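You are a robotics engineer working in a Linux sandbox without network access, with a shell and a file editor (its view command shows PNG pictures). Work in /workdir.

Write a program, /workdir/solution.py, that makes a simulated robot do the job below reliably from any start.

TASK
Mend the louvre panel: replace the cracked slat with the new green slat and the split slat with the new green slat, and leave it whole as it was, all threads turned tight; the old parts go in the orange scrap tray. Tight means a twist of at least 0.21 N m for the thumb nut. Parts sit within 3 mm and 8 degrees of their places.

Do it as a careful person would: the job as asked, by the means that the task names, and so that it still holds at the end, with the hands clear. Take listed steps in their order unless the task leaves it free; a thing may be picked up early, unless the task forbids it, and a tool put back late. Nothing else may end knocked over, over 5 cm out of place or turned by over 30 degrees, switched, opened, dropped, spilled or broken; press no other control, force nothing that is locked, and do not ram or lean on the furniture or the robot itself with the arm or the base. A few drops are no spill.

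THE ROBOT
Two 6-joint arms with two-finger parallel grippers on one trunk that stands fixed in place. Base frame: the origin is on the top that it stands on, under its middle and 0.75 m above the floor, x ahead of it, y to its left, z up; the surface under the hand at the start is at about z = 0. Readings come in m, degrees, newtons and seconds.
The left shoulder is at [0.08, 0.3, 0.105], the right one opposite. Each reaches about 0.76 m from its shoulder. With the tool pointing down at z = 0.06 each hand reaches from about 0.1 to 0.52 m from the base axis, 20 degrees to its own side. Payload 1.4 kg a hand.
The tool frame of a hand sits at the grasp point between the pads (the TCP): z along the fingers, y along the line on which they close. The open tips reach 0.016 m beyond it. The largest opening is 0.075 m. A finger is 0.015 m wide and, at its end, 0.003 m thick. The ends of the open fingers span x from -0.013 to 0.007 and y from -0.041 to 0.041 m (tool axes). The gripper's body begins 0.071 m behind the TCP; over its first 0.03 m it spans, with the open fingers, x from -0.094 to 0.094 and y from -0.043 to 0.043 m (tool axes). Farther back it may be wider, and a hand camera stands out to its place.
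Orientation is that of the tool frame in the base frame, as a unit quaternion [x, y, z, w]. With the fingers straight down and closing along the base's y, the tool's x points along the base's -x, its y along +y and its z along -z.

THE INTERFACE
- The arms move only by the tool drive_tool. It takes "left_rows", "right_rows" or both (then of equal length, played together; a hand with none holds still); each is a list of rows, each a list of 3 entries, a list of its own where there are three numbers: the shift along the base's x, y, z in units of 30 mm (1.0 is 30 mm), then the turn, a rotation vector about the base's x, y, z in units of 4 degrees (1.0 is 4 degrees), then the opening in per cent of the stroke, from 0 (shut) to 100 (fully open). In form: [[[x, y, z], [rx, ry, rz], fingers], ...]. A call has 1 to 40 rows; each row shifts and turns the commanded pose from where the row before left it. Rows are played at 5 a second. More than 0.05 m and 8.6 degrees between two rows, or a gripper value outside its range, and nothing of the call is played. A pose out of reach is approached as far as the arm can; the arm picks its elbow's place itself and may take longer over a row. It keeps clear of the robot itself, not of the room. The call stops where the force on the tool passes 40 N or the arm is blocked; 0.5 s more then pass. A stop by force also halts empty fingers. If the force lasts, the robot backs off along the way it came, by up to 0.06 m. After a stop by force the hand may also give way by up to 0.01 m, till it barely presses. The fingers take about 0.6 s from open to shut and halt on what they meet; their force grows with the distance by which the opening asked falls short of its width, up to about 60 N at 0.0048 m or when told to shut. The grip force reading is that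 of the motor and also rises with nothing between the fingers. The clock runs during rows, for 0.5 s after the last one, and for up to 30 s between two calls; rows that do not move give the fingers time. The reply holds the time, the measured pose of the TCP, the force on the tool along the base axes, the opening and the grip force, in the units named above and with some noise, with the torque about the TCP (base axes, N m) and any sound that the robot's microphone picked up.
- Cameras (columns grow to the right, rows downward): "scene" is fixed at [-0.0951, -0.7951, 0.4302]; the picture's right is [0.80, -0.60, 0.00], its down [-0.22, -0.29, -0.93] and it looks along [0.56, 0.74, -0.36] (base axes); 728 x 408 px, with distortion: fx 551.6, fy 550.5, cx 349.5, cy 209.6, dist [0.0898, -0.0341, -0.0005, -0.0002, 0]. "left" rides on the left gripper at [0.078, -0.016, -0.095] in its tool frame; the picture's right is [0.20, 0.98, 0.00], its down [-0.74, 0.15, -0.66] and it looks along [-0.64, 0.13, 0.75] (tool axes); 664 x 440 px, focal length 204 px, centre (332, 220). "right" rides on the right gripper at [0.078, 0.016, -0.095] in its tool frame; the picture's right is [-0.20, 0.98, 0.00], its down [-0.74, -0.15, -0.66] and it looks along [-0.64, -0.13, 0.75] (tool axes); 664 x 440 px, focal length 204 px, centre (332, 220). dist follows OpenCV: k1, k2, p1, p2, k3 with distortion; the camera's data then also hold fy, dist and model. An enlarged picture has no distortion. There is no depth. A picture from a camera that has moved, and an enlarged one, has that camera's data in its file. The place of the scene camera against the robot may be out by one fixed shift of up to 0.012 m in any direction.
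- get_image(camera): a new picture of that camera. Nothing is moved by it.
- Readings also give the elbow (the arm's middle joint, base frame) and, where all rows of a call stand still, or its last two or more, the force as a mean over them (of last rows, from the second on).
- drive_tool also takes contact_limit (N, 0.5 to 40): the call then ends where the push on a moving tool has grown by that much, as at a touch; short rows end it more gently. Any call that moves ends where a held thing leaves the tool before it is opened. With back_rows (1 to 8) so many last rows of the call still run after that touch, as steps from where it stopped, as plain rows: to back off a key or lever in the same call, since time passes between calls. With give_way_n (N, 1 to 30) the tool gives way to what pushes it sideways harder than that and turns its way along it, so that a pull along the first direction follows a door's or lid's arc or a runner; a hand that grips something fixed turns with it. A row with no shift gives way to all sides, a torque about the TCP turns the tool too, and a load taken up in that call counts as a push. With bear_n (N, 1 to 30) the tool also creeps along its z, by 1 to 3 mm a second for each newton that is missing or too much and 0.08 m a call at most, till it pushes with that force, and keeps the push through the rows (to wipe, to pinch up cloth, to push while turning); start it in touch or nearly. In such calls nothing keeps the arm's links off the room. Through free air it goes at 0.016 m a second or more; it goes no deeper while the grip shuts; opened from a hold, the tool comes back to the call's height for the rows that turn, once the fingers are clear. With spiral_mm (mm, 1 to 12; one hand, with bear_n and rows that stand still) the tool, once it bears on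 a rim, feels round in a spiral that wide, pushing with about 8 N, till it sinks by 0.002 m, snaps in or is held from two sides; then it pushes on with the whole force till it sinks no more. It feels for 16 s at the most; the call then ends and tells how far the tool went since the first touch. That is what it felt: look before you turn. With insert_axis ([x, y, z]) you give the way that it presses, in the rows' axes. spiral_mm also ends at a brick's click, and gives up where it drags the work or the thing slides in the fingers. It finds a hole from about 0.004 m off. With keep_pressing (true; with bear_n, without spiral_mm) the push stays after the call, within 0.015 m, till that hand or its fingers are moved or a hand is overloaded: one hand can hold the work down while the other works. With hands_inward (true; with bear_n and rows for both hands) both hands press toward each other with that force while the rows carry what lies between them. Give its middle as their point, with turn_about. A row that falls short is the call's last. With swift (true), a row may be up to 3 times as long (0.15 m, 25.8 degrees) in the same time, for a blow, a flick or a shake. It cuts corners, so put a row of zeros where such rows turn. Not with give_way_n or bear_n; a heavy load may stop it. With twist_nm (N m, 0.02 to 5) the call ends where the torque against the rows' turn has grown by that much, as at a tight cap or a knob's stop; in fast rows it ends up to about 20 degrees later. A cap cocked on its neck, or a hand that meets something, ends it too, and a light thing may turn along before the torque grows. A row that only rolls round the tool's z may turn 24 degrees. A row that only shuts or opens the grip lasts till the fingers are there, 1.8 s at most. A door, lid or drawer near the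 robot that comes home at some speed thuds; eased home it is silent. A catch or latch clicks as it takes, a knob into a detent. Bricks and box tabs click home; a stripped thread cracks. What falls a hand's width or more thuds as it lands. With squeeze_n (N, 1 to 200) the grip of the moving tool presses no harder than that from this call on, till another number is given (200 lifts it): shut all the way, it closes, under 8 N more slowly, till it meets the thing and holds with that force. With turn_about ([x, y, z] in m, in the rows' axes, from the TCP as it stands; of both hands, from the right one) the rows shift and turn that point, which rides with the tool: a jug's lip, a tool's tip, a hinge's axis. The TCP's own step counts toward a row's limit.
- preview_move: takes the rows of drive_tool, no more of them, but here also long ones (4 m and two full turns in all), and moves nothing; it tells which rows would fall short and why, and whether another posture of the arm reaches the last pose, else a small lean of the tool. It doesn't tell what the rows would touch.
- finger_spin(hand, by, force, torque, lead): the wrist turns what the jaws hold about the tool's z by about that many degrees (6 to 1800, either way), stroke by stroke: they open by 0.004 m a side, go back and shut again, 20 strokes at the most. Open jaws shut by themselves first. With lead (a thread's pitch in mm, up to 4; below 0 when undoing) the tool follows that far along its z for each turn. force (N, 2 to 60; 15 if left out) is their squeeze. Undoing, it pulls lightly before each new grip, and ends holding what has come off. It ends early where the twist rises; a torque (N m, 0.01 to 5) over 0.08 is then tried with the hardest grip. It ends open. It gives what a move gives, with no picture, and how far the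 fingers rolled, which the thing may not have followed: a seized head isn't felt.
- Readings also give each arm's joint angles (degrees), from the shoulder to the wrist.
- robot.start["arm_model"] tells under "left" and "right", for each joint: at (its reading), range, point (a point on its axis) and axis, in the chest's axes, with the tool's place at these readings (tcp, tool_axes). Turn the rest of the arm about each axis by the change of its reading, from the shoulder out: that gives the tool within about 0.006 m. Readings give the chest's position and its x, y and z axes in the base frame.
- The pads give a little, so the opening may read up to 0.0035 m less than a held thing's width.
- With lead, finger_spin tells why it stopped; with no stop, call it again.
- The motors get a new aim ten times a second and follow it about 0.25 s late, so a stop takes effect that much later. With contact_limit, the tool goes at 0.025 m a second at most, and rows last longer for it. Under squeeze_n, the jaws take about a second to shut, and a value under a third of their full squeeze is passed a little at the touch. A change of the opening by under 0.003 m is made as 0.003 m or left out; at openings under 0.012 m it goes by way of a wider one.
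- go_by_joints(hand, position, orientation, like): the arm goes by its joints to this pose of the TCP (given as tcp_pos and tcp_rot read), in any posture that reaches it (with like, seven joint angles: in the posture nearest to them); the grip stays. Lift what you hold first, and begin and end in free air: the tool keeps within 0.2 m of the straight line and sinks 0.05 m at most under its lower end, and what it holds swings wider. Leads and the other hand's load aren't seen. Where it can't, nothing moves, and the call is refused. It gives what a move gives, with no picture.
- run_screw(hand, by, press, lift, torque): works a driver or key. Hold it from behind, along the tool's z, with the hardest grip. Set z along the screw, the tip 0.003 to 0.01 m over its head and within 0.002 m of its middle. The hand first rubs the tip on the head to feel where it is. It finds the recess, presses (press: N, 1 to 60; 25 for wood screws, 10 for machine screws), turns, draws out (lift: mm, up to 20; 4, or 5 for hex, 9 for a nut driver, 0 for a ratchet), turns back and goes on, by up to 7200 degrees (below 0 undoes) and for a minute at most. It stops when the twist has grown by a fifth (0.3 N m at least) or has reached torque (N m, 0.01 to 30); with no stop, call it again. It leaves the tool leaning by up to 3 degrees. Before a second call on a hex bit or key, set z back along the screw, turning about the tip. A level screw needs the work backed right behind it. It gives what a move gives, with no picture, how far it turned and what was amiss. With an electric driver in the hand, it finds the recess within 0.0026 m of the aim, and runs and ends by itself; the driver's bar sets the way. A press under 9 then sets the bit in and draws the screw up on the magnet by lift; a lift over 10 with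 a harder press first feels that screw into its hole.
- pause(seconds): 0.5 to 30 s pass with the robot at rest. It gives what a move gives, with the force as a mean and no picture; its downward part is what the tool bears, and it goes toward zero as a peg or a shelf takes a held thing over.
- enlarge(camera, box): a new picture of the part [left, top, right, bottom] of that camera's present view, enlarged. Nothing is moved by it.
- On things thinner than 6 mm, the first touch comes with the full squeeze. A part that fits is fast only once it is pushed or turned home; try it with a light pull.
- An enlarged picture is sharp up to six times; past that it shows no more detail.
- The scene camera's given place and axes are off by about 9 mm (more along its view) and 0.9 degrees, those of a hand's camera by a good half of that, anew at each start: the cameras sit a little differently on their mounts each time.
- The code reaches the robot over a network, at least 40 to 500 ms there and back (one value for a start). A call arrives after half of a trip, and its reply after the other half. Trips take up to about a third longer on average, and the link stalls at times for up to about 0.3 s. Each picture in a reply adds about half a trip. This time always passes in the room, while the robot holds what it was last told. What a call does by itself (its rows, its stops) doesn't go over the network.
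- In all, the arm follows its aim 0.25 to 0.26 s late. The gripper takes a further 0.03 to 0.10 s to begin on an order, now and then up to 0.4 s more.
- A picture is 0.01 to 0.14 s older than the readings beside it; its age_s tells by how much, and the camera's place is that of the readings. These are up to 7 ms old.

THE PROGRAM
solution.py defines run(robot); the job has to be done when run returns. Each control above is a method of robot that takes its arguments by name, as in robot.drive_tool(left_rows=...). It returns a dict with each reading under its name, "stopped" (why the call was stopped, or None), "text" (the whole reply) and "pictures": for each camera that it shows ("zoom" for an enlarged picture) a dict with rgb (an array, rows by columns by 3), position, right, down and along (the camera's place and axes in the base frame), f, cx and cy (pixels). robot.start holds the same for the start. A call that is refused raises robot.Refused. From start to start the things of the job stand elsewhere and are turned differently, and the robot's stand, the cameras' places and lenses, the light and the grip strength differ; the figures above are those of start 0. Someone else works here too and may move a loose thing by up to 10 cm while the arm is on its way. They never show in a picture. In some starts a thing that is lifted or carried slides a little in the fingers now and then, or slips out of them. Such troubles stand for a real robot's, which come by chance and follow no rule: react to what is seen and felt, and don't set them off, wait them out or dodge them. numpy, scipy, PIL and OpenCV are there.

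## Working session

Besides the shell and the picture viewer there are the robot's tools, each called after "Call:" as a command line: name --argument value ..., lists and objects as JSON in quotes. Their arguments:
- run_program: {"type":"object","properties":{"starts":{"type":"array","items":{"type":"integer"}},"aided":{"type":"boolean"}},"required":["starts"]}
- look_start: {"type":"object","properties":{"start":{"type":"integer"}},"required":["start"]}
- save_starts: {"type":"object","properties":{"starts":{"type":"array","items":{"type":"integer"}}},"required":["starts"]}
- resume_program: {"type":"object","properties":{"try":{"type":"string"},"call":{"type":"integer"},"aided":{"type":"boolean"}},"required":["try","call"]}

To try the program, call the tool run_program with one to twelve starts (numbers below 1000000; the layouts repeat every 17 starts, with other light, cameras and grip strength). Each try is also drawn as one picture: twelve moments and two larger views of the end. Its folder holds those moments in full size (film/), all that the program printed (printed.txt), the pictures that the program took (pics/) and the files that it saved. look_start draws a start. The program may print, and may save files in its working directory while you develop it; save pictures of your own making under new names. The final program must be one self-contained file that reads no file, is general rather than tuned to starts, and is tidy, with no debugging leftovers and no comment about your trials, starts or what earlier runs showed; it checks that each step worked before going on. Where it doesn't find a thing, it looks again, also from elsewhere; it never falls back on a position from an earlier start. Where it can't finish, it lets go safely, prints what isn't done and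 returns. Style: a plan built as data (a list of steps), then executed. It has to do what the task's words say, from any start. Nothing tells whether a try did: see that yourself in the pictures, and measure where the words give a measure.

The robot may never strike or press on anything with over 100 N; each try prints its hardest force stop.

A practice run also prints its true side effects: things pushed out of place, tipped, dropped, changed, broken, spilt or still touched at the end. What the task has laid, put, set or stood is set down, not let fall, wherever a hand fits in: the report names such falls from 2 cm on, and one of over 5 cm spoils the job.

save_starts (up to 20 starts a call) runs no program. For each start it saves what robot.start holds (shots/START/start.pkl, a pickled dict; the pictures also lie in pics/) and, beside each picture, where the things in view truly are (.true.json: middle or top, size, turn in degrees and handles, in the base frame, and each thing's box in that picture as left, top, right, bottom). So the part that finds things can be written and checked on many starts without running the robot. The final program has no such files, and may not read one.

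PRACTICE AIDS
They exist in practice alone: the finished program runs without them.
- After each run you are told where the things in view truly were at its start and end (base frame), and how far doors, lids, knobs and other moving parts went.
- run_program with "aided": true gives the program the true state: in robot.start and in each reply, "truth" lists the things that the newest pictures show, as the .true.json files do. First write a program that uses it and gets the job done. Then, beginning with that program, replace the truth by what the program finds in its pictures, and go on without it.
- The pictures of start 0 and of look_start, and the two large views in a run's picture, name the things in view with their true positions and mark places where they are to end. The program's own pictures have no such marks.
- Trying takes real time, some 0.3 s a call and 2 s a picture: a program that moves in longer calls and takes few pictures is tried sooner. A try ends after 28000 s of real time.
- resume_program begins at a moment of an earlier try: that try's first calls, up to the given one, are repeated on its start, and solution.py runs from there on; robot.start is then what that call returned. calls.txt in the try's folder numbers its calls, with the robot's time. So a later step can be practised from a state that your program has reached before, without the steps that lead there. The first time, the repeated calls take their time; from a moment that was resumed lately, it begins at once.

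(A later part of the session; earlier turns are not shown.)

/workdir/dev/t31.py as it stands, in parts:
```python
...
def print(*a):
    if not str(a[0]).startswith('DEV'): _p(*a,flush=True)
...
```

Call:
run_program --starts '[102,103,104,105,106,107,108,109,110,111,112,113]' --aided false

```text
start 102: the program ran to its end; ended at 1342 s after 937 calls; force stops 0; side effects: none; picture: runs/027_start102/film.png
truly, at the start (base frame, m): green louvre frame middle [0.359, -0.162, 0.025], turned -83.0 degrees; green slat middle [0.342, -0.063, 0.021], turned -83.0 degrees; green slat middle [0.333, 0.21, 0.03], turned -104.0 degrees; green slat middle [0.352, -0.143, 0.021], turned -83.0 degrees; green slat middle [0.356, -0.182, 0.021], turned -83.0 degrees; green slat middle [0.318, 0.15, 0.03], turned -104.0 degrees; green slat middle [0.366, -0.262, 0.021], turned -83.0 degrees; cover strip middle [0.265, -0.173, 0.032], turned -83.0 degrees; cover strip middle [0.443, -0.152, 0.032], turned -83.0 degrees; thumb nut middle [0.265, -0.173, 0.044], turned -83.0 degrees; thumb nut middle [0.443, -0.152, 0.044], turned -83.0 degrees; cracked slat middle [0.347, -0.103, 0.021], turned -83.0 degrees; split slat middle [0.361, -0.222, 0.021], turned -83.0 degrees; orange scrap tray top [0.326, 0.365, 0.004], turned -92.0 degrees; orange scrap tray middle [0.326, 0.365, 0.015], turned -92.0 degrees; slat rest middle [0.326, 0.18, 0.012], turned -104.0 degrees
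truly, at the end (base frame, m): green louvre frame middle [0.359, -0.161, 0.025], turned -86.0 degrees; green slat middle [0.347, -0.062, 0.021], turned -86.0 degrees; green slat middle [0.358, -0.221, 0.021], turned -86.0 degrees; green slat middle [0.352, -0.141, 0.021], turned -86.0 degrees; green slat middle [0.355, -0.181, 0.021], turned -86.0 degrees; green slat middle [0.35, -0.102, 0.021], turned -86.0 degrees; green slat middle [0.361, -0.261, 0.021], turned -86.0 degrees; cover strip middle [0.264, -0.168, 0.032], turned -86.0 degrees; cover strip middle [0.443, -0.155, 0.032], turned -86.0 degrees; thumb nut middle [0.264, -0.168, 0.044], turned 76.0 degrees; thumb nut middle [0.443, -0.155, 0.044], turned 77.0 degrees; cracked slat middle [0.326, 0.399, 0.012], turned -93.0 degrees; split slat middle [0.323, 0.34, 0.012], turned -93.0 degrees; orange scrap tray top [0.326, 0.369, 0.004], turned -92.0 degrees; orange scrap tray middle [0.326, 0.369, 0.015], turned -92.0 degrees; desk fan speed dial middle [0.467, 0.553, 0.047], turned to 0.0 degrees (shut 0.0, open 120.0)
truly, parts that move: desk fan speed dial turns from 0 (shut) to 120 (open) degrees: 0 at the start, 0 to 0 on the way, 0 at the end; mosquito heater switch turns from -7 (shut) to 7 (open) degrees: -7 at the start, -7 to -7 on the way, -7 at the end
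The panel is mended.

start 103: the program ran to its end; ended at 1792 s after 1042 calls; force stops 0; side effects: none; picture: runs/027_start103/film.png
truly, at the start (base frame, m): green louvre frame middle [0.373, -0.184, 0.025], turned -91.0 degrees; green slat middle [0.368, -0.084, 0.021], turned -91.0 degrees; green slat middle [0.33, 0.204, 0.03], turned -77.0 degrees; green slat middle [0.367, -0.164, 0.021], turned -91.0 degrees; green slat middle [0.367, -0.204, 0.021], turned -91.0 degrees; green slat middle [0.344, 0.144, 0.03], turned -77.0 degrees; green slat middle [0.366, -0.284, 0.021], turned -91.0 degrees; cover strip middle [0.277, -0.183, 0.032], turned -91.0 degrees; cover strip middle [0.457, -0.185, 0.032], turned -91.0 degrees; thumb nut middle [0.277, -0.183, 0.044], turned -91.0 degrees; thumb nut middle [0.457, -0.185, 0.044], turned -91.0 degrees; cracked slat middle [0.368, -0.124, 0.021], turned -91.0 degrees; split slat middle [0.366, -0.244, 0.021], turned -91.0 degrees; orange scrap tray top [0.329, 0.368, 0.004], turned -88.0 degrees; orange scrap tray middle [0.329, 0.368, 0.015], turned -88.0 degrees; slat rest middle [0.337, 0.174, 0.012], turned -77.0 degrees
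truly, at the end (base frame, m): green louvre frame middle [0.369, -0.184, 0.025], turned -93.0 degrees; green slat middle [0.369, -0.084, 0.021], turned -93.0 degrees; green slat middle [0.362, -0.243, 0.021], turned -93.0 degrees; green slat middle [0.364, -0.163, 0.021], turned -93.0 degrees; green slat middle [0.363, -0.203, 0.021], turned -93.0 degrees; green slat middle [0.367, -0.124, 0.021], turned -93.0 degrees; green slat middle [0.36, -0.283, 0.021], turned -93.0 degrees; cover strip middle [0.274, -0.179, 0.032], turned -93.0 degrees; cover strip middle [0.454, -0.188, 0.032], turned -93.0 degrees; thumb nut middle [0.274, -0.179, 0.044], turned 55.0 degrees; thumb nut middle [0.454, -0.188, 0.044], turned 64.0 degrees; cracked slat middle [0.328, 0.404, 0.012], turned -88.0 degrees; split slat middle [0.327, 0.348, 0.012], turned -87.0 degrees; orange scrap tray top [0.329, 0.373, 0.004], turned -88.0 degrees; orange scrap tray middle [0.329, 0.373, 0.015], turned -88.0 degrees; desk fan speed dial middle [0.467, 0.553, 0.047], turned to 0.0 degrees (shut 0.0, open 120.0)
truly, parts that move: desk fan speed dial turns from 0 (shut) to 120 (open) degrees: 0 at the start, 0 to 0 on the way, 0 at the end; mosquito heater switch turns from -7 (shut) to 7 (open) degrees: -7 at the start, -7 to -7 on the way, -7 at the end
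While trying to lay the first damaged slat in the tray: a slat slipped out of the fingers.
The panel is mended.

start 104: the program ran to its end; ended at 1459 s after 962 calls; force stops 0; side effects: none; picture: runs/027_start104/film.png
truly, at the start (base frame, m): green louvre frame middle [0.352, -0.173, 0.025], turned -88.0 degrees; green slat middle [0.342, -0.073, 0.021], turned -88.0 degrees; green slat middle [0.319, 0.219, 0.03], turned -80.0 degrees; green slat middle [0.345, -0.153, 0.021], turned -88.0 degrees; green slat middle [0.347, -0.193, 0.021], turned -88.0 degrees; green slat middle [0.33, 0.158, 0.03], turned -80.0 degrees; green slat middle [0.35, -0.273, 0.021], turned -88.0 degrees; cover strip middle [0.256, -0.176, 0.032], turned -88.0 degrees; cover strip middle [0.436, -0.169, 0.032], turned -88.0 degrees; thumb nut middle [0.256, -0.176, 0.044], turned -88.0 degrees; thumb nut middle [0.436, -0.169, 0.044], turned -88.0 degrees; cracked slat middle [0.344, -0.113, 0.021], turned -88.0 degrees; split slat middle [0.348, -0.233, 0.021], turned -88.0 degrees; orange scrap tray top [0.334, 0.365, 0.004], turned -90.0 degrees; orange scrap tray middle [0.334, 0.365, 0.015], turned -90.0 degrees; slat rest middle [0.325, 0.188, 0.012], turned -80.0 degrees
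truly, at the end (base frame, m): green louvre frame middle [0.352, -0.172, 0.025], turned -88.0 degrees; green slat middle [0.344, -0.072, 0.021], turned -88.0 degrees; green slat middle [0.349, -0.233, 0.021], turned -88.0 degrees; green slat middle [0.346, -0.152, 0.021], turned -88.0 degrees; green slat middle [0.347, -0.192, 0.021], turned -88.0 degrees; green slat middle [0.346, -0.112, 0.021], turned -89.0 degrees; green slat middle [0.35, -0.272, 0.021], turned -88.0 degrees; cover strip middle [0.257, -0.176, 0.032], turned -88.0 degrees; cover strip middle [0.437, -0.17, 0.032], turned -88.0 degrees; thumb nut middle [0.257, -0.175, 0.044], turned 69.0 degrees; thumb nut middle [0.436, -0.17, 0.044], turned 70.0 degrees; cracked slat middle [0.333, 0.4, 0.012], turned -88.0 degrees; split slat middle [0.336, 0.338, 0.012], turned -88.0 degrees; orange scrap tray top [0.334, 0.366, 0.004], turned -90.0 degrees; orange scrap tray middle [0.334, 0.366, 0.015], turned -90.0 degrees; desk fan speed dial middle [0.467, 0.553, 0.047], turned to 0.0 degrees (shut 0.0, open 120.0)
truly, parts that move: desk fan speed dial turns from 0 (shut) to 120 (open) degrees: 0 at the start, 0 to 0 on the way, 0 at the end; mosquito heater switch turns from -7 (shut) to 7 (open) degrees: -7 at the start, -7 to -7 on the way, -7 at the end
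The panel is mended.

start 105: the program ran to its end; ended at 1438 s after 955 calls; force stops 0; side effects: none; picture: runs/027_start105/film.png
truly, at the start (base frame, m): green louvre frame middle [0.358, -0.164, 0.025], turned -92.0 degrees; green slat middle [0.357, -0.064, 0.021], turned -92.0 degrees; green slat middle [0.322, 0.238, 0.03], turned -94.0 degrees; green slat middle [0.354, -0.144, 0.021], turned -92.0 degrees; green slat middle [0.352, -0.183, 0.021], turned -92.0 degrees; green slat middle [0.318, 0.176, 0.03], turned -94.0 degrees; green slat middle [0.349, -0.263, 0.021], turned -92.0 degrees; cover strip middle [0.263, -0.16, 0.032], turned -92.0 degrees; cover strip middle [0.443, -0.167, 0.032], turned -92.0 degrees; thumb nut middle [0.263, -0.16, 0.044], turned -92.0 degrees; thumb nut middle [0.443, -0.167, 0.044], turned -92.0 degrees; cracked slat middle [0.355, -0.104, 0.021], turned -92.0 degrees; split slat middle [0.35, -0.223, 0.021], turned -92.0 degrees; orange scrap tray top [0.32, 0.37, 0.004], turned -90.0 degrees; orange scrap tray middle [0.32, 0.37, 0.015], turned -90.0 degrees; slat rest middle [0.32, 0.207, 0.012], turned -94.0 degrees
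truly, at the end (base frame, m): green louvre frame middle [0.359, -0.165, 0.025], turned -93.0 degrees; green slat middle [0.358, -0.065, 0.021], turned -93.0 degrees; green slat middle [0.351, -0.225, 0.021], turned -93.0 degrees; green slat middle [0.354, -0.144, 0.021], turned -93.0 degrees; green slat middle [0.352, -0.184, 0.021], turned -93.0 degrees; green slat middle [0.356, -0.105, 0.021], turned -93.0 degrees; green slat middle [0.348, -0.264, 0.021], turned -93.0 degrees; cover strip middle [0.264, -0.16, 0.032], turned -93.0 degrees; cover strip middle [0.444, -0.169, 0.032], turned -93.0 degrees; thumb nut middle [0.264, -0.16, 0.044], turned 59.0 degrees; thumb nut middle [0.443, -0.169, 0.044], turned 63.0 degrees; cracked slat middle [0.322, 0.412, 0.012], turned -87.0 degrees; split slat middle [0.322, 0.346, 0.012], turned -89.0 degrees; orange scrap tray top [0.32, 0.375, 0.004], turned -90.0 degrees; orange scrap tray middle [0.32, 0.375, 0.015], turned -90.0 degrees; slat rest middle [0.32, 0.207, 0.012], turned -94.0 degrees
truly, parts that move: mosquito heater switch turns from -7 (shut) to 7 (open) degrees: -7 at the start, -7 to -7 on the way, -7 at the end; desk fan speed dial turns from 0 (shut) to 120 (open) degrees: 0 at the start, 0 to 0 on the way, 0 at the end
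The panel is mended.

start 106: the program ran to its end; ended at 1621 s after 1075 calls; force stops 0; side effects: none; picture: runs/027_start106/film.png
truly, at the start (base frame, m): green louvre frame middle [0.349, -0.173, 0.025], turned -91.0 degrees; green slat middle [0.345, -0.073, 0.021], turned -91.0 degrees; green slat middle [0.34, 0.208, 0.03], turned -92.0 degrees; green slat middle [0.344, -0.153, 0.021], turned -91.0 degrees; green slat middle [0.343, -0.193, 0.021], turned -91.0 degrees; green slat middle [0.338, 0.146, 0.03], turned -92.0 degrees; green slat middle [0.342, -0.273, 0.021], turned -91.0 degrees; cover strip middle [0.253, -0.172, 0.032], turned -91.0 degrees; cover strip middle [0.433, -0.175, 0.032], turned -91.0 degrees; thumb nut middle [0.253, -0.172, 0.044], turned -91.0 degrees; thumb nut middle [0.433, -0.175, 0.044], turned -91.0 degrees; cracked slat middle [0.344, -0.113, 0.021], turned -91.0 degrees; split slat middle [0.343, -0.233, 0.021], turned -91.0 degrees; orange scrap tray top [0.328, 0.368, 0.004], turned -89.0 degrees; orange scrap tray middle [0.328, 0.368, 0.015], turned -89.0 degrees; slat rest middle [0.339, 0.177, 0.012], turned -92.0 degrees
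truly, at the end (base frame, m): green louvre frame middle [0.353, -0.17, 0.025], turned -92.0 degrees; green slat middle [0.35, -0.07, 0.021], turned -92.0 degrees; green slat middle [0.346, -0.23, 0.021], turned -92.0 degrees; green slat middle [0.347, -0.15, 0.021], turned -92.0 degrees; green slat middle [0.346, -0.19, 0.021], turned -92.0 degrees; green slat middle [0.349, -0.11, 0.021], turned -91.0 degrees; green slat middle [0.344, -0.27, 0.021], turned -92.0 degrees; cover strip middle [0.257, -0.168, 0.032], turned -92.0 degrees; cover strip middle [0.437, -0.173, 0.032], turned -92.0 degrees; thumb nut middle [0.257, -0.168, 0.044], turned 39.0 degrees; thumb nut middle [0.437, -0.172, 0.044], turned 56.0 degrees; cracked slat middle [0.326, 0.407, 0.012], turned -88.0 degrees; split slat middle [0.329, 0.345, 0.012], turned -89.0 degrees; orange scrap tray top [0.327, 0.372, 0.004], turned -89.0 degrees; orange scrap tray middle [0.327, 0.372, 0.015], turned -89.0 degrees; desk fan speed dial middle [0.467, 0.553, 0.047], turned to 0.0 degrees (shut 0.0, open 120.0)
truly, parts that move: desk fan speed dial turns from 0 (shut) to 120 (open) degrees: 0 at the start, 0 to 0 on the way, 0 at the end; mosquito heater switch turns from -7 (shut) to 7 (open) degrees: -7 at the start, -7 to -7 on the way, -7 at the end
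While trying to take off the near nut: a nut slipped out of the fingers.
While trying to put on the far nut: a nut slipped out of the fingers.
The panel is mended.

start 107: the program ran to its end; ended at 1557 s after 949 calls; force stops 0; side effects: none; picture: runs/027_start107/film.png
truly, at the start (base frame, m): green louvre frame middle [0.33, -0.169, 0.025], turned -99.0 degrees; green slat middle [0.341, -0.07, 0.021], turned -99.0 degrees; green slat middle [0.33, 0.225, 0.03], turned -91.0 degrees; green slat middle [0.328, -0.149, 0.021], turned -99.0 degrees; green slat middle [0.321, -0.188, 0.021], turned -99.0 degrees; green slat middle [0.329, 0.163, 0.03], turned -91.0 degrees; green slat middle [0.308, -0.267, 0.021], turned -99.0 degrees; cover strip middle [0.236, -0.154, 0.032], turned -99.0 degrees; cover strip middle [0.413, -0.183, 0.032], turned -99.0 degrees; thumb nut middle [0.236, -0.154, 0.044], turned -99.0 degrees; thumb nut middle [0.413, -0.183, 0.044], turned -99.0 degrees; cracked slat middle [0.334, -0.109, 0.021], turned -99.0 degrees; split slat middle [0.315, -0.228, 0.021], turned -99.0 degrees; orange scrap tray top [0.333, 0.362, 0.004], turned -88.0 degrees; orange scrap tray middle [0.333, 0.362, 0.015], turned -88.0 degrees; slat rest middle [0.33, 0.194, 0.012], turned -91.0 degrees
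truly, at the end (base frame, m): green louvre frame middle [0.328, -0.168, 0.025], turned -99.0 degrees; green slat middle [0.34, -0.068, 0.021], turned -99.0 degrees; green slat middle [0.314, -0.226, 0.021], turned -99.0 degrees; green slat middle [0.326, -0.147, 0.021], turned -99.0 degrees; green slat middle [0.32, -0.187, 0.021], turned -99.0 degrees; green slat middle [0.333, -0.108, 0.021], turned -99.0 degrees; green slat middle [0.307, -0.266, 0.021], turned -99.0 degrees; cover strip middle [0.234, -0.154, 0.032], turned -99.0 degrees; cover strip middle [0.412, -0.181, 0.032], turned -99.0 degrees; thumb nut middle [0.234, -0.153, 0.044], turned 45.0 degrees; thumb nut middle [0.412, -0.182, 0.044], turned 51.0 degrees; cracked slat middle [0.33, 0.404, 0.012], turned -87.0 degrees; split slat middle [0.334, 0.343, 0.012], turned -87.0 degrees; orange scrap tray top [0.333, 0.369, 0.004], turned -88.0 degrees; orange scrap tray middle [0.333, 0.369, 0.015], turned -88.0 degrees; slat rest middle [0.33, 0.194, 0.012], turned -91.0 degrees
truly, parts that move: desk fan speed dial turns from 0 (shut) to 120 (open) degrees: 0 at the start, 0 to 0 on the way, 0 at the end; mosquito heater switch turns from -7 (shut) to 7 (open) degrees: -7 at the start, -7 to -7 on the way, -7 at the end
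The panel is mended.

start 108: the program ran to its end; ended at 2098 s after 1219 calls; force stops 0; side effects: none; picture: runs/027_start108/film.png
truly, at the start (base frame, m): green louvre frame middle [0.338, -0.181, 0.025], turned -96.0 degrees; green slat middle [0.343, -0.081, 0.021], turned -96.0 degrees; green slat middle [0.335, 0.213, 0.03], turned -80.0 degrees; green slat middle [0.335, -0.16, 0.021], turned -96.0 degrees; green slat middle [0.331, -0.2, 0.021], turned -96.0 degrees; green slat middle [0.346, 0.152, 0.03], turned -80.0 degrees; green slat middle [0.322, -0.28, 0.021], turned -96.0 degrees; cover strip middle [0.243, -0.171, 0.032], turned -96.0 degrees; cover strip middle [0.422, -0.189, 0.032], turned -96.0 degrees; thumb nut middle [0.243, -0.171, 0.044], turned -96.0 degrees; thumb nut middle [0.422, -0.189, 0.044], turned -96.0 degrees; cracked slat middle [0.339, -0.12, 0.021], turned -96.0 degrees; split slat middle [0.326, -0.24, 0.021], turned -96.0 degrees; orange scrap tray top [0.313, 0.358, 0.004], turned -91.0 degrees; orange scrap tray middle [0.313, 0.358, 0.015], turned -91.0 degrees; slat rest middle [0.34, 0.182, 0.012], turned -80.0 degrees
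truly, at the end (base frame, m): green louvre frame middle [0.34, -0.173, 0.025], turned -98.0 degrees; green slat middle [0.348, -0.073, 0.021], turned -98.0 degrees; green slat middle [0.327, -0.231, 0.021], turned -98.0 degrees; green slat middle [0.337, -0.152, 0.021], turned -98.0 degrees; green slat middle [0.332, -0.192, 0.021], turned -98.0 degrees; green slat middle [0.343, -0.112, 0.021], turned -98.0 degrees; green slat middle [0.321, -0.271, 0.021], turned -98.0 degrees; cover strip middle [0.245, -0.159, 0.032], turned -98.0 degrees; cover strip middle [0.424, -0.185, 0.032], turned -98.0 degrees; thumb nut middle [0.246, -0.16, 0.044], turned 53.0 degrees; thumb nut middle [0.424, -0.184, 0.044], turned 47.0 degrees; cracked slat middle [0.314, 0.393, 0.012], turned -91.0 degrees; split slat middle [0.312, 0.333, 0.012], turned -91.0 degrees; orange scrap tray top [0.313, 0.365, 0.004], turned -91.0 degrees; orange scrap tray middle [0.313, 0.365, 0.015], turned -91.0 degrees; desk fan speed dial middle [0.467, 0.553, 0.047], turned to 0.0 degrees (shut 0.0, open 120.0)
truly, parts that move: desk fan speed dial turns from 0 (shut) to 120 (open) degrees: 0 at the start, 0 to 0 on the way, 0 at the end; mosquito heater switch turns from -7 (shut) to 7 (open) degrees: -7 at the start, -7 to -7 on the way, -7 at the end
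While trying to put in the second new slat: a slat cannot be got hold of.
While trying to check that all slats sit right: the frame does not stay in sight.
The panel is mended.

start 109: the program ran to its end; ended at 1632 s after 1028 calls; force stops 0; side effects: none; picture: runs/027_start109/film.png
truly, at the start (base frame, m): green louvre frame middle [0.338, -0.171, 0.025], turned -102.0 degrees; green slat middle [0.354, -0.072, 0.021], turned -102.0 degrees; green slat middle [0.328, 0.243, 0.03], turned -89.0 degrees; green slat middle [0.337, -0.15, 0.021], turned -102.0 degrees; green slat middle [0.329, -0.189, 0.021], turned -102.0 degrees; green slat middle [0.329, 0.181, 0.03], turned -89.0 degrees; green slat middle [0.312, -0.268, 0.021], turned -102.0 degrees; cover strip middle [0.245, -0.151, 0.032], turned -102.0 degrees; cover strip middle [0.421, -0.189, 0.032], turned -102.0 degrees; thumb nut middle [0.245, -0.151, 0.044], turned -102.0 degrees; thumb nut middle [0.421, -0.189, 0.044], turned -102.0 degrees; cracked slat middle [0.346, -0.111, 0.021], turned -102.0 degrees; split slat middle [0.32, -0.229, 0.021], turned -102.0 degrees; orange scrap tray top [0.332, 0.37, 0.004], turned -90.0 degrees; orange scrap tray middle [0.332, 0.37, 0.015], turned -90.0 degrees; slat rest middle [0.328, 0.212, 0.012], turned -89.0 degrees
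truly, at the end (base frame, m): green louvre frame middle [0.341, -0.169, 0.025], turned -105.0 degrees; green slat middle [0.362, -0.071, 0.021], turned -105.0 degrees; green slat middle [0.321, -0.226, 0.021], turned -105.0 degrees; green slat middle [0.342, -0.148, 0.021], turned -105.0 degrees; green slat middle [0.331, -0.186, 0.021], turned -105.0 degrees; green slat middle [0.352, -0.11, 0.021], turned -105.0 degrees; green slat middle [0.31, -0.264, 0.021], turned -105.0 degrees; cover strip middle [0.249, -0.144, 0.032], turned -105.0 degrees; cover strip middle [0.423, -0.191, 0.032], turned -105.0 degrees; thumb nut middle [0.249, -0.144, 0.044], turned 39.0 degrees; thumb nut middle [0.423, -0.191, 0.044], turned 45.0 degrees; cracked slat middle [0.335, 0.406, 0.012], turned -92.0 degrees; split slat middle [0.328, 0.347, 0.012], turned -94.0 degrees; orange scrap tray top [0.332, 0.371, 0.004], turned -90.0 degrees; orange scrap tray middle [0.332, 0.371, 0.015], turned -90.0 degrees; slat rest middle [0.328, 0.212, 0.012], turned -89.0 degrees
truly, parts that move: mosquito heater switch turns from -7 (shut) to 7 (open) degrees: -7 at the start, -7 to -7 on the way, -7 at the end; desk fan speed dial turns from 0 (shut) to 120 (open) degrees: 0 at the start, 0 to 0 on the way, 0 at the end
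The panel is mended.

start 110: the program ran to its end; ended at 1619 s after 932 calls; force stops 0; side effects: none; picture: runs/027_start110/film.png
truly, at the start (base frame, m): green louvre frame middle [0.337, -0.188, 0.025], turned -92.0 degrees; green slat middle [0.335, -0.087, 0.021], turned -92.0 degrees; green slat middle [0.335, 0.232, 0.03], turned -88.0 degrees; green slat middle [0.332, -0.167, 0.021], turned -92.0 degrees; green slat middle [0.331, -0.207, 0.021], turned -92.0 degrees; green slat middle [0.337, 0.17, 0.03], turned -88.0 degrees; green slat middle [0.327, -0.287, 0.021], turned -92.0 degrees; cover strip middle [0.242, -0.184, 0.032], turned -92.0 degrees; cover strip middle [0.421, -0.191, 0.032], turned -92.0 degrees; thumb nut middle [0.242, -0.184, 0.044], turned -92.0 degrees; thumb nut middle [0.421, -0.191, 0.044], turned -92.0 degrees; cracked slat middle [0.334, -0.127, 0.021], turned -92.0 degrees; split slat middle [0.329, -0.247, 0.021], turned -92.0 degrees; orange scrap tray top [0.32, 0.37, 0.004], turned -90.0 degrees; orange scrap tray middle [0.32, 0.37, 0.015], turned -90.0 degrees; slat rest middle [0.336, 0.201, 0.012], turned -88.0 degrees
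truly, at the end (base frame, m): green louvre frame middle [0.335, -0.188, 0.025], turned -93.0 degrees; green slat middle [0.336, -0.088, 0.021], turned -93.0 degrees; green slat middle [0.326, -0.248, 0.021], turned -93.0 degrees; green slat middle [0.332, -0.168, 0.021], turned -93.0 degrees; green slat middle [0.329, -0.208, 0.021], turned -93.0 degrees; green slat middle [0.333, -0.128, 0.021], turned -93.0 degrees; green slat middle [0.325, -0.288, 0.021], turned -93.0 degrees; cover strip middle [0.24, -0.182, 0.032], turned -93.0 degrees; cover strip middle [0.42, -0.193, 0.032], turned -93.0 degrees; thumb nut middle [0.24, -0.183, 0.044], turned 59.0 degrees; thumb nut middle [0.42, -0.193, 0.044], turned 55.0 degrees; cracked slat middle [0.319, 0.405, 0.012], turned -91.0 degrees; split slat middle [0.319, 0.345, 0.012], turned -91.0 degrees; orange scrap tray top [0.32, 0.371, 0.004], turned -90.0 degrees; orange scrap tray middle [0.32, 0.371, 0.015], turned -90.0 degrees; slat rest middle [0.336, 0.201, 0.012], turned -88.0 degrees
truly, parts that move: mosquito heater switch turns from -7 (shut) to 7 (open) degrees: -7 at the start, -7 to -7 on the way, -7 at the end; desk fan speed dial turns from 0 (shut) to 120 (open) degrees: 0 at the start, 0 to 0 on the way, 0 at the end
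The panel is mended.

start 111: the program ran to its end; ended at 578 s after 407 calls; force stops 0; side effects: none; picture: runs/027_start111/film.png
truly, at the start (base frame, m): green louvre frame middle [0.359, -0.177, 0.025], turned -80.0 degrees; green slat middle [0.337, -0.079, 0.021], turned -80.0 degrees; green slat middle [0.318, 0.214, 0.03], turned -85.0 degrees; green slat middle [0.35, -0.158, 0.021], turned -80.0 degrees; green slat middle [0.357, -0.198, 0.021], turned -80.0 degrees; green slat middle [0.323, 0.152, 0.03], turned -85.0 degrees; green slat middle [0.37, -0.277, 0.021], turned -80.0 degrees; cover strip middle [0.264, -0.193, 0.032], turned -80.0 degrees; cover strip middle [0.442, -0.163, 0.032], turned -80.0 degrees; thumb nut middle [0.264, -0.193, 0.044], turned -80.0 degrees; thumb nut middle [0.442, -0.163, 0.044], turned -80.0 degrees; cracked slat middle [0.343, -0.119, 0.021], turned -80.0 degrees; split slat middle [0.363, -0.237, 0.021], turned -80.0 degrees; orange scrap tray top [0.322, 0.362, 0.004], turned -86.0 degrees; orange scrap tray middle [0.322, 0.362, 0.015], turned -86.0 degrees; slat rest middle [0.321, 0.183, 0.012], turned -85.0 degrees
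truly, at the end (base frame, m): green louvre frame middle [0.439, -0.065, 0.025], turned 170.0 degrees; green slat middle [0.539, -0.078, 0.021], turned 170.0 degrees; green slat middle [0.318, 0.214, 0.03], turned -85.0 degrees; green slat middle [0.46, -0.062, 0.021], turned 170.0 degrees; green slat middle [0.421, -0.057, 0.021], turned 170.0 degrees; green slat middle [0.323, 0.152, 0.03], turned -85.0 degrees; green slat middle [0.342, -0.042, 0.021], turned 170.0 degrees; cover strip middle [0.456, 0.03, 0.032], turned 170.0 degrees; cover strip middle [0.425, -0.149, 0.032], turned 170.0 degrees; thumb nut middle [0.176, -0.128, 0.007], turned -85.0 degrees; thumb nut middle [0.425, -0.148, 0.045], turned -14.0 degrees; cracked slat middle [0.5, -0.071, 0.021], turned 170.0 degrees; split slat middle [0.382, -0.05, 0.021], turned 170.0 degrees; orange scrap tray top [0.322, 0.362, 0.004], turned -86.0 degrees; orange scrap tray middle [0.322, 0.362, 0.015], turned -86.0 degrees; desk fan speed dial middle [0.467, 0.553, 0.047], turned to 0.0 degrees (shut 0.0, open 120.0)
truly, parts that move: desk fan speed dial turns from 0 (shut) to 120 (open) degrees: 0 at the start, 0 to 0 on the way, 0 at the end; mosquito heater switch turns from -7 (shut) to 7 (open) degrees: -7 at the start, -7 to -6.9 on the way, -6.9 at the end
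While trying to take off the far nut: the frame has moved from under the hand.
While trying to take off the far nut: a frame is not to be seen.
While trying to take off the far nut: a frame is not to be seen.
While trying to take off the far nut: a frame is not to be seen.
While trying to take off the far nut: a frame is not to be seen.
While trying to take off the far nut: a frame is not to be seen.
While trying to take off the far nut: a frame is not to be seen.
While trying to take off the far nut: a frame is not to be seen.
Not done: take off the far nut; take off the near strip; take off the far strip; lay the first damaged slat in the tray; put in the first new slat; lay the second damaged slat in the tray; put in the second new slat; check that all slats sit right; put on the far strip; put on the near strip; put on the far nut; tighten the far nut; put on the near nut; tighten the near nut; take the hands away

start 112: the program ran to its end; ended at 1601 s after 963 calls; force stops 0; side effects: none; picture: runs/027_start112/film.png
truly, at the start (base frame, m): green louvre frame middle [0.295, -0.168, 0.025], turned -104.0 degrees; green slat middle [0.314, -0.07, 0.021], turned -104.0 degrees; green slat middle [0.264, 0.23, 0.03], turned -83.0 degrees; green slat middle [0.295, -0.147, 0.021], turned -104.0 degrees; green slat middle [0.285, -0.186, 0.021], turned -104.0 degrees; green slat middle [0.272, 0.168, 0.03], turned -83.0 degrees; green slat middle [0.266, -0.264, 0.021], turned -104.0 degrees; cover strip middle [0.203, -0.145, 0.032], turned -104.0 degrees; cover strip middle [0.377, -0.189, 0.032], turned -104.0 degrees; thumb nut middle [0.203, -0.145, 0.044], turned -104.0 degrees; thumb nut middle [0.377, -0.189, 0.044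], turned -104.0 degrees; cracked slat middle [0.304, -0.109, 0.021], turned -104.0 degrees; split slat middle [0.275, -0.225, 0.021], turned -104.0 degrees; orange scrap tray top [0.27, 0.37, 0.004], turned -90.0 degrees; louvre leaflet middle [0.57, -0.285, 0.133], turned -90.0 degrees; orange scrap tray middle [0.27, 0.37, 0.015], turned -90.0 degrees
truly, at the end (base frame, m): green louvre frame middle [0.294, -0.165, 0.025], turned -105.0 degrees; green slat middle [0.315, -0.067, 0.021], turned -105.0 degrees; green slat middle [0.274, -0.222, 0.021], turned -105.0 degrees; green slat middle [0.294, -0.144, 0.021], turned -105.0 degrees; green slat middle [0.284, -0.183, 0.021], turned -105.0 degrees; green slat middle [0.305, -0.105, 0.021], turned -105.0 degrees; green slat middle [0.263, -0.26, 0.021], turned -105.0 degrees; cover strip middle [0.202, -0.14, 0.032], turned -105.0 degrees; cover strip middle [0.376, -0.188, 0.032], turned -105.0 degrees; thumb nut middle [0.202, -0.141, 0.044], turned 41.0 degrees; thumb nut middle [0.376, -0.187, 0.044], turned 34.0 degrees; cracked slat middle [0.271, 0.408, 0.012], turned -88.0 degrees; split slat middle [0.273, 0.348, 0.012], turned -90.0 degrees; orange scrap tray top [0.269, 0.376, 0.004], turned -90.0 degrees; orange scrap tray middle [0.269, 0.376, 0.015], turned -90.0 degrees; desk fan speed dial middle [0.417, 0.553, 0.047], turned to 0.0 degrees (shut 0.0, open 120.0)
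truly, parts that move: desk fan speed dial turns from 0 (shut) to 120 (open) degrees: 0 at the start, 0 to 0 on the way, 0 at the end; mosquito heater switch turns from -7 (shut) to 7 (open) degrees: -7 at the start, -7 to -7 on the way, -7 at the end
The panel is mended.

start 113: the program ran to its end; ended at 1635 s after 1068 calls; force stops 0; side effects: none; picture: runs/027_start113/film.png
truly, at the start (base frame, m): green louvre frame middle [0.357, -0.17, 0.025], turned -97.0 degrees; green slat middle [0.364, -0.071, 0.021], turned -97.0 degrees; green slat middle [0.346, 0.207, 0.03], turned -93.0 degrees; green slat middle [0.354, -0.15, 0.021], turned -97.0 degrees; green slat middle [0.35, -0.19, 0.021], turned -97.0 degrees; green slat middle [0.343, 0.146, 0.03], turned -93.0 degrees; green slat middle [0.34, -0.269, 0.021], turned -97.0 degrees; cover strip middle [0.263, -0.159, 0.032], turned -97.0 degrees; cover strip middle [0.441, -0.181, 0.032], turned -97.0 degrees; thumb nut middle [0.263, -0.159, 0.044], turned -97.0 degrees; thumb nut middle [0.441, -0.181, 0.044], turned -97.0 degrees; cracked slat middle [0.359, -0.11, 0.021], turned -97.0 degrees; split slat middle [0.345, -0.229, 0.021], turned -97.0 degrees; orange scrap tray top [0.323, 0.36, 0.004], turned -86.0 degrees; orange scrap tray middle [0.323, 0.36, 0.015], turned -86.0 degrees; slat rest middle [0.344, 0.177, 0.012], turned -93.0 degrees
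truly, at the end (base frame, m): green louvre frame middle [0.359, -0.167, 0.025], turned -98.0 degrees; green slat middle [0.368, -0.067, 0.021], turned -98.0 degrees; green slat middle [0.345, -0.225, 0.021], turned -98.0 degrees; green slat middle [0.356, -0.146, 0.021], turned -98.0 degrees; green slat middle [0.351, -0.186, 0.021], turned -98.0 degrees; green slat middle [0.363, -0.107, 0.021], turned -98.0 degrees; green slat middle [0.34, -0.265, 0.021], turned -98.0 degrees; cover strip middle [0.265, -0.153, 0.032], turned -98.0 degrees; cover strip middle [0.443, -0.179, 0.032], turned -98.0 degrees; thumb nut middle [0.265, -0.153, 0.044], turned 76.0 degrees; thumb nut middle [0.443, -0.179, 0.044], turned 45.0 degrees; cracked slat middle [0.321, 0.394, 0.012], turned -86.0 degrees; split slat middle [0.326, 0.331, 0.012], turned -86.0 degrees; orange scrap tray top [0.323, 0.362, 0.004], turned -86.0 degrees; orange scrap tray middle [0.323, 0.362, 0.015], turned -86.0 degrees; desk fan speed dial middle [0.467, 0.553, 0.047], turned to 0.0 degrees (shut 0.0, open 120.0)
truly, parts that move: desk fan speed dial turns from 0 (shut) to 120 (open) degrees: 0 at the start, 0 to 0 on the way, 0 at the end; mosquito heater switch turns from -7 (shut) to 7 (open) degrees: -7 at the start, -7 to -7 on the way, -7 at the end
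While trying to lay the first damaged slat in the tray: a slat slipped out of the fingers.
While trying to lay the first damaged slat in the tray: a slat slipped out of the fingers.
While trying to put on the near nut: a nut slipped out of the fingers.
The panel is mended.
```

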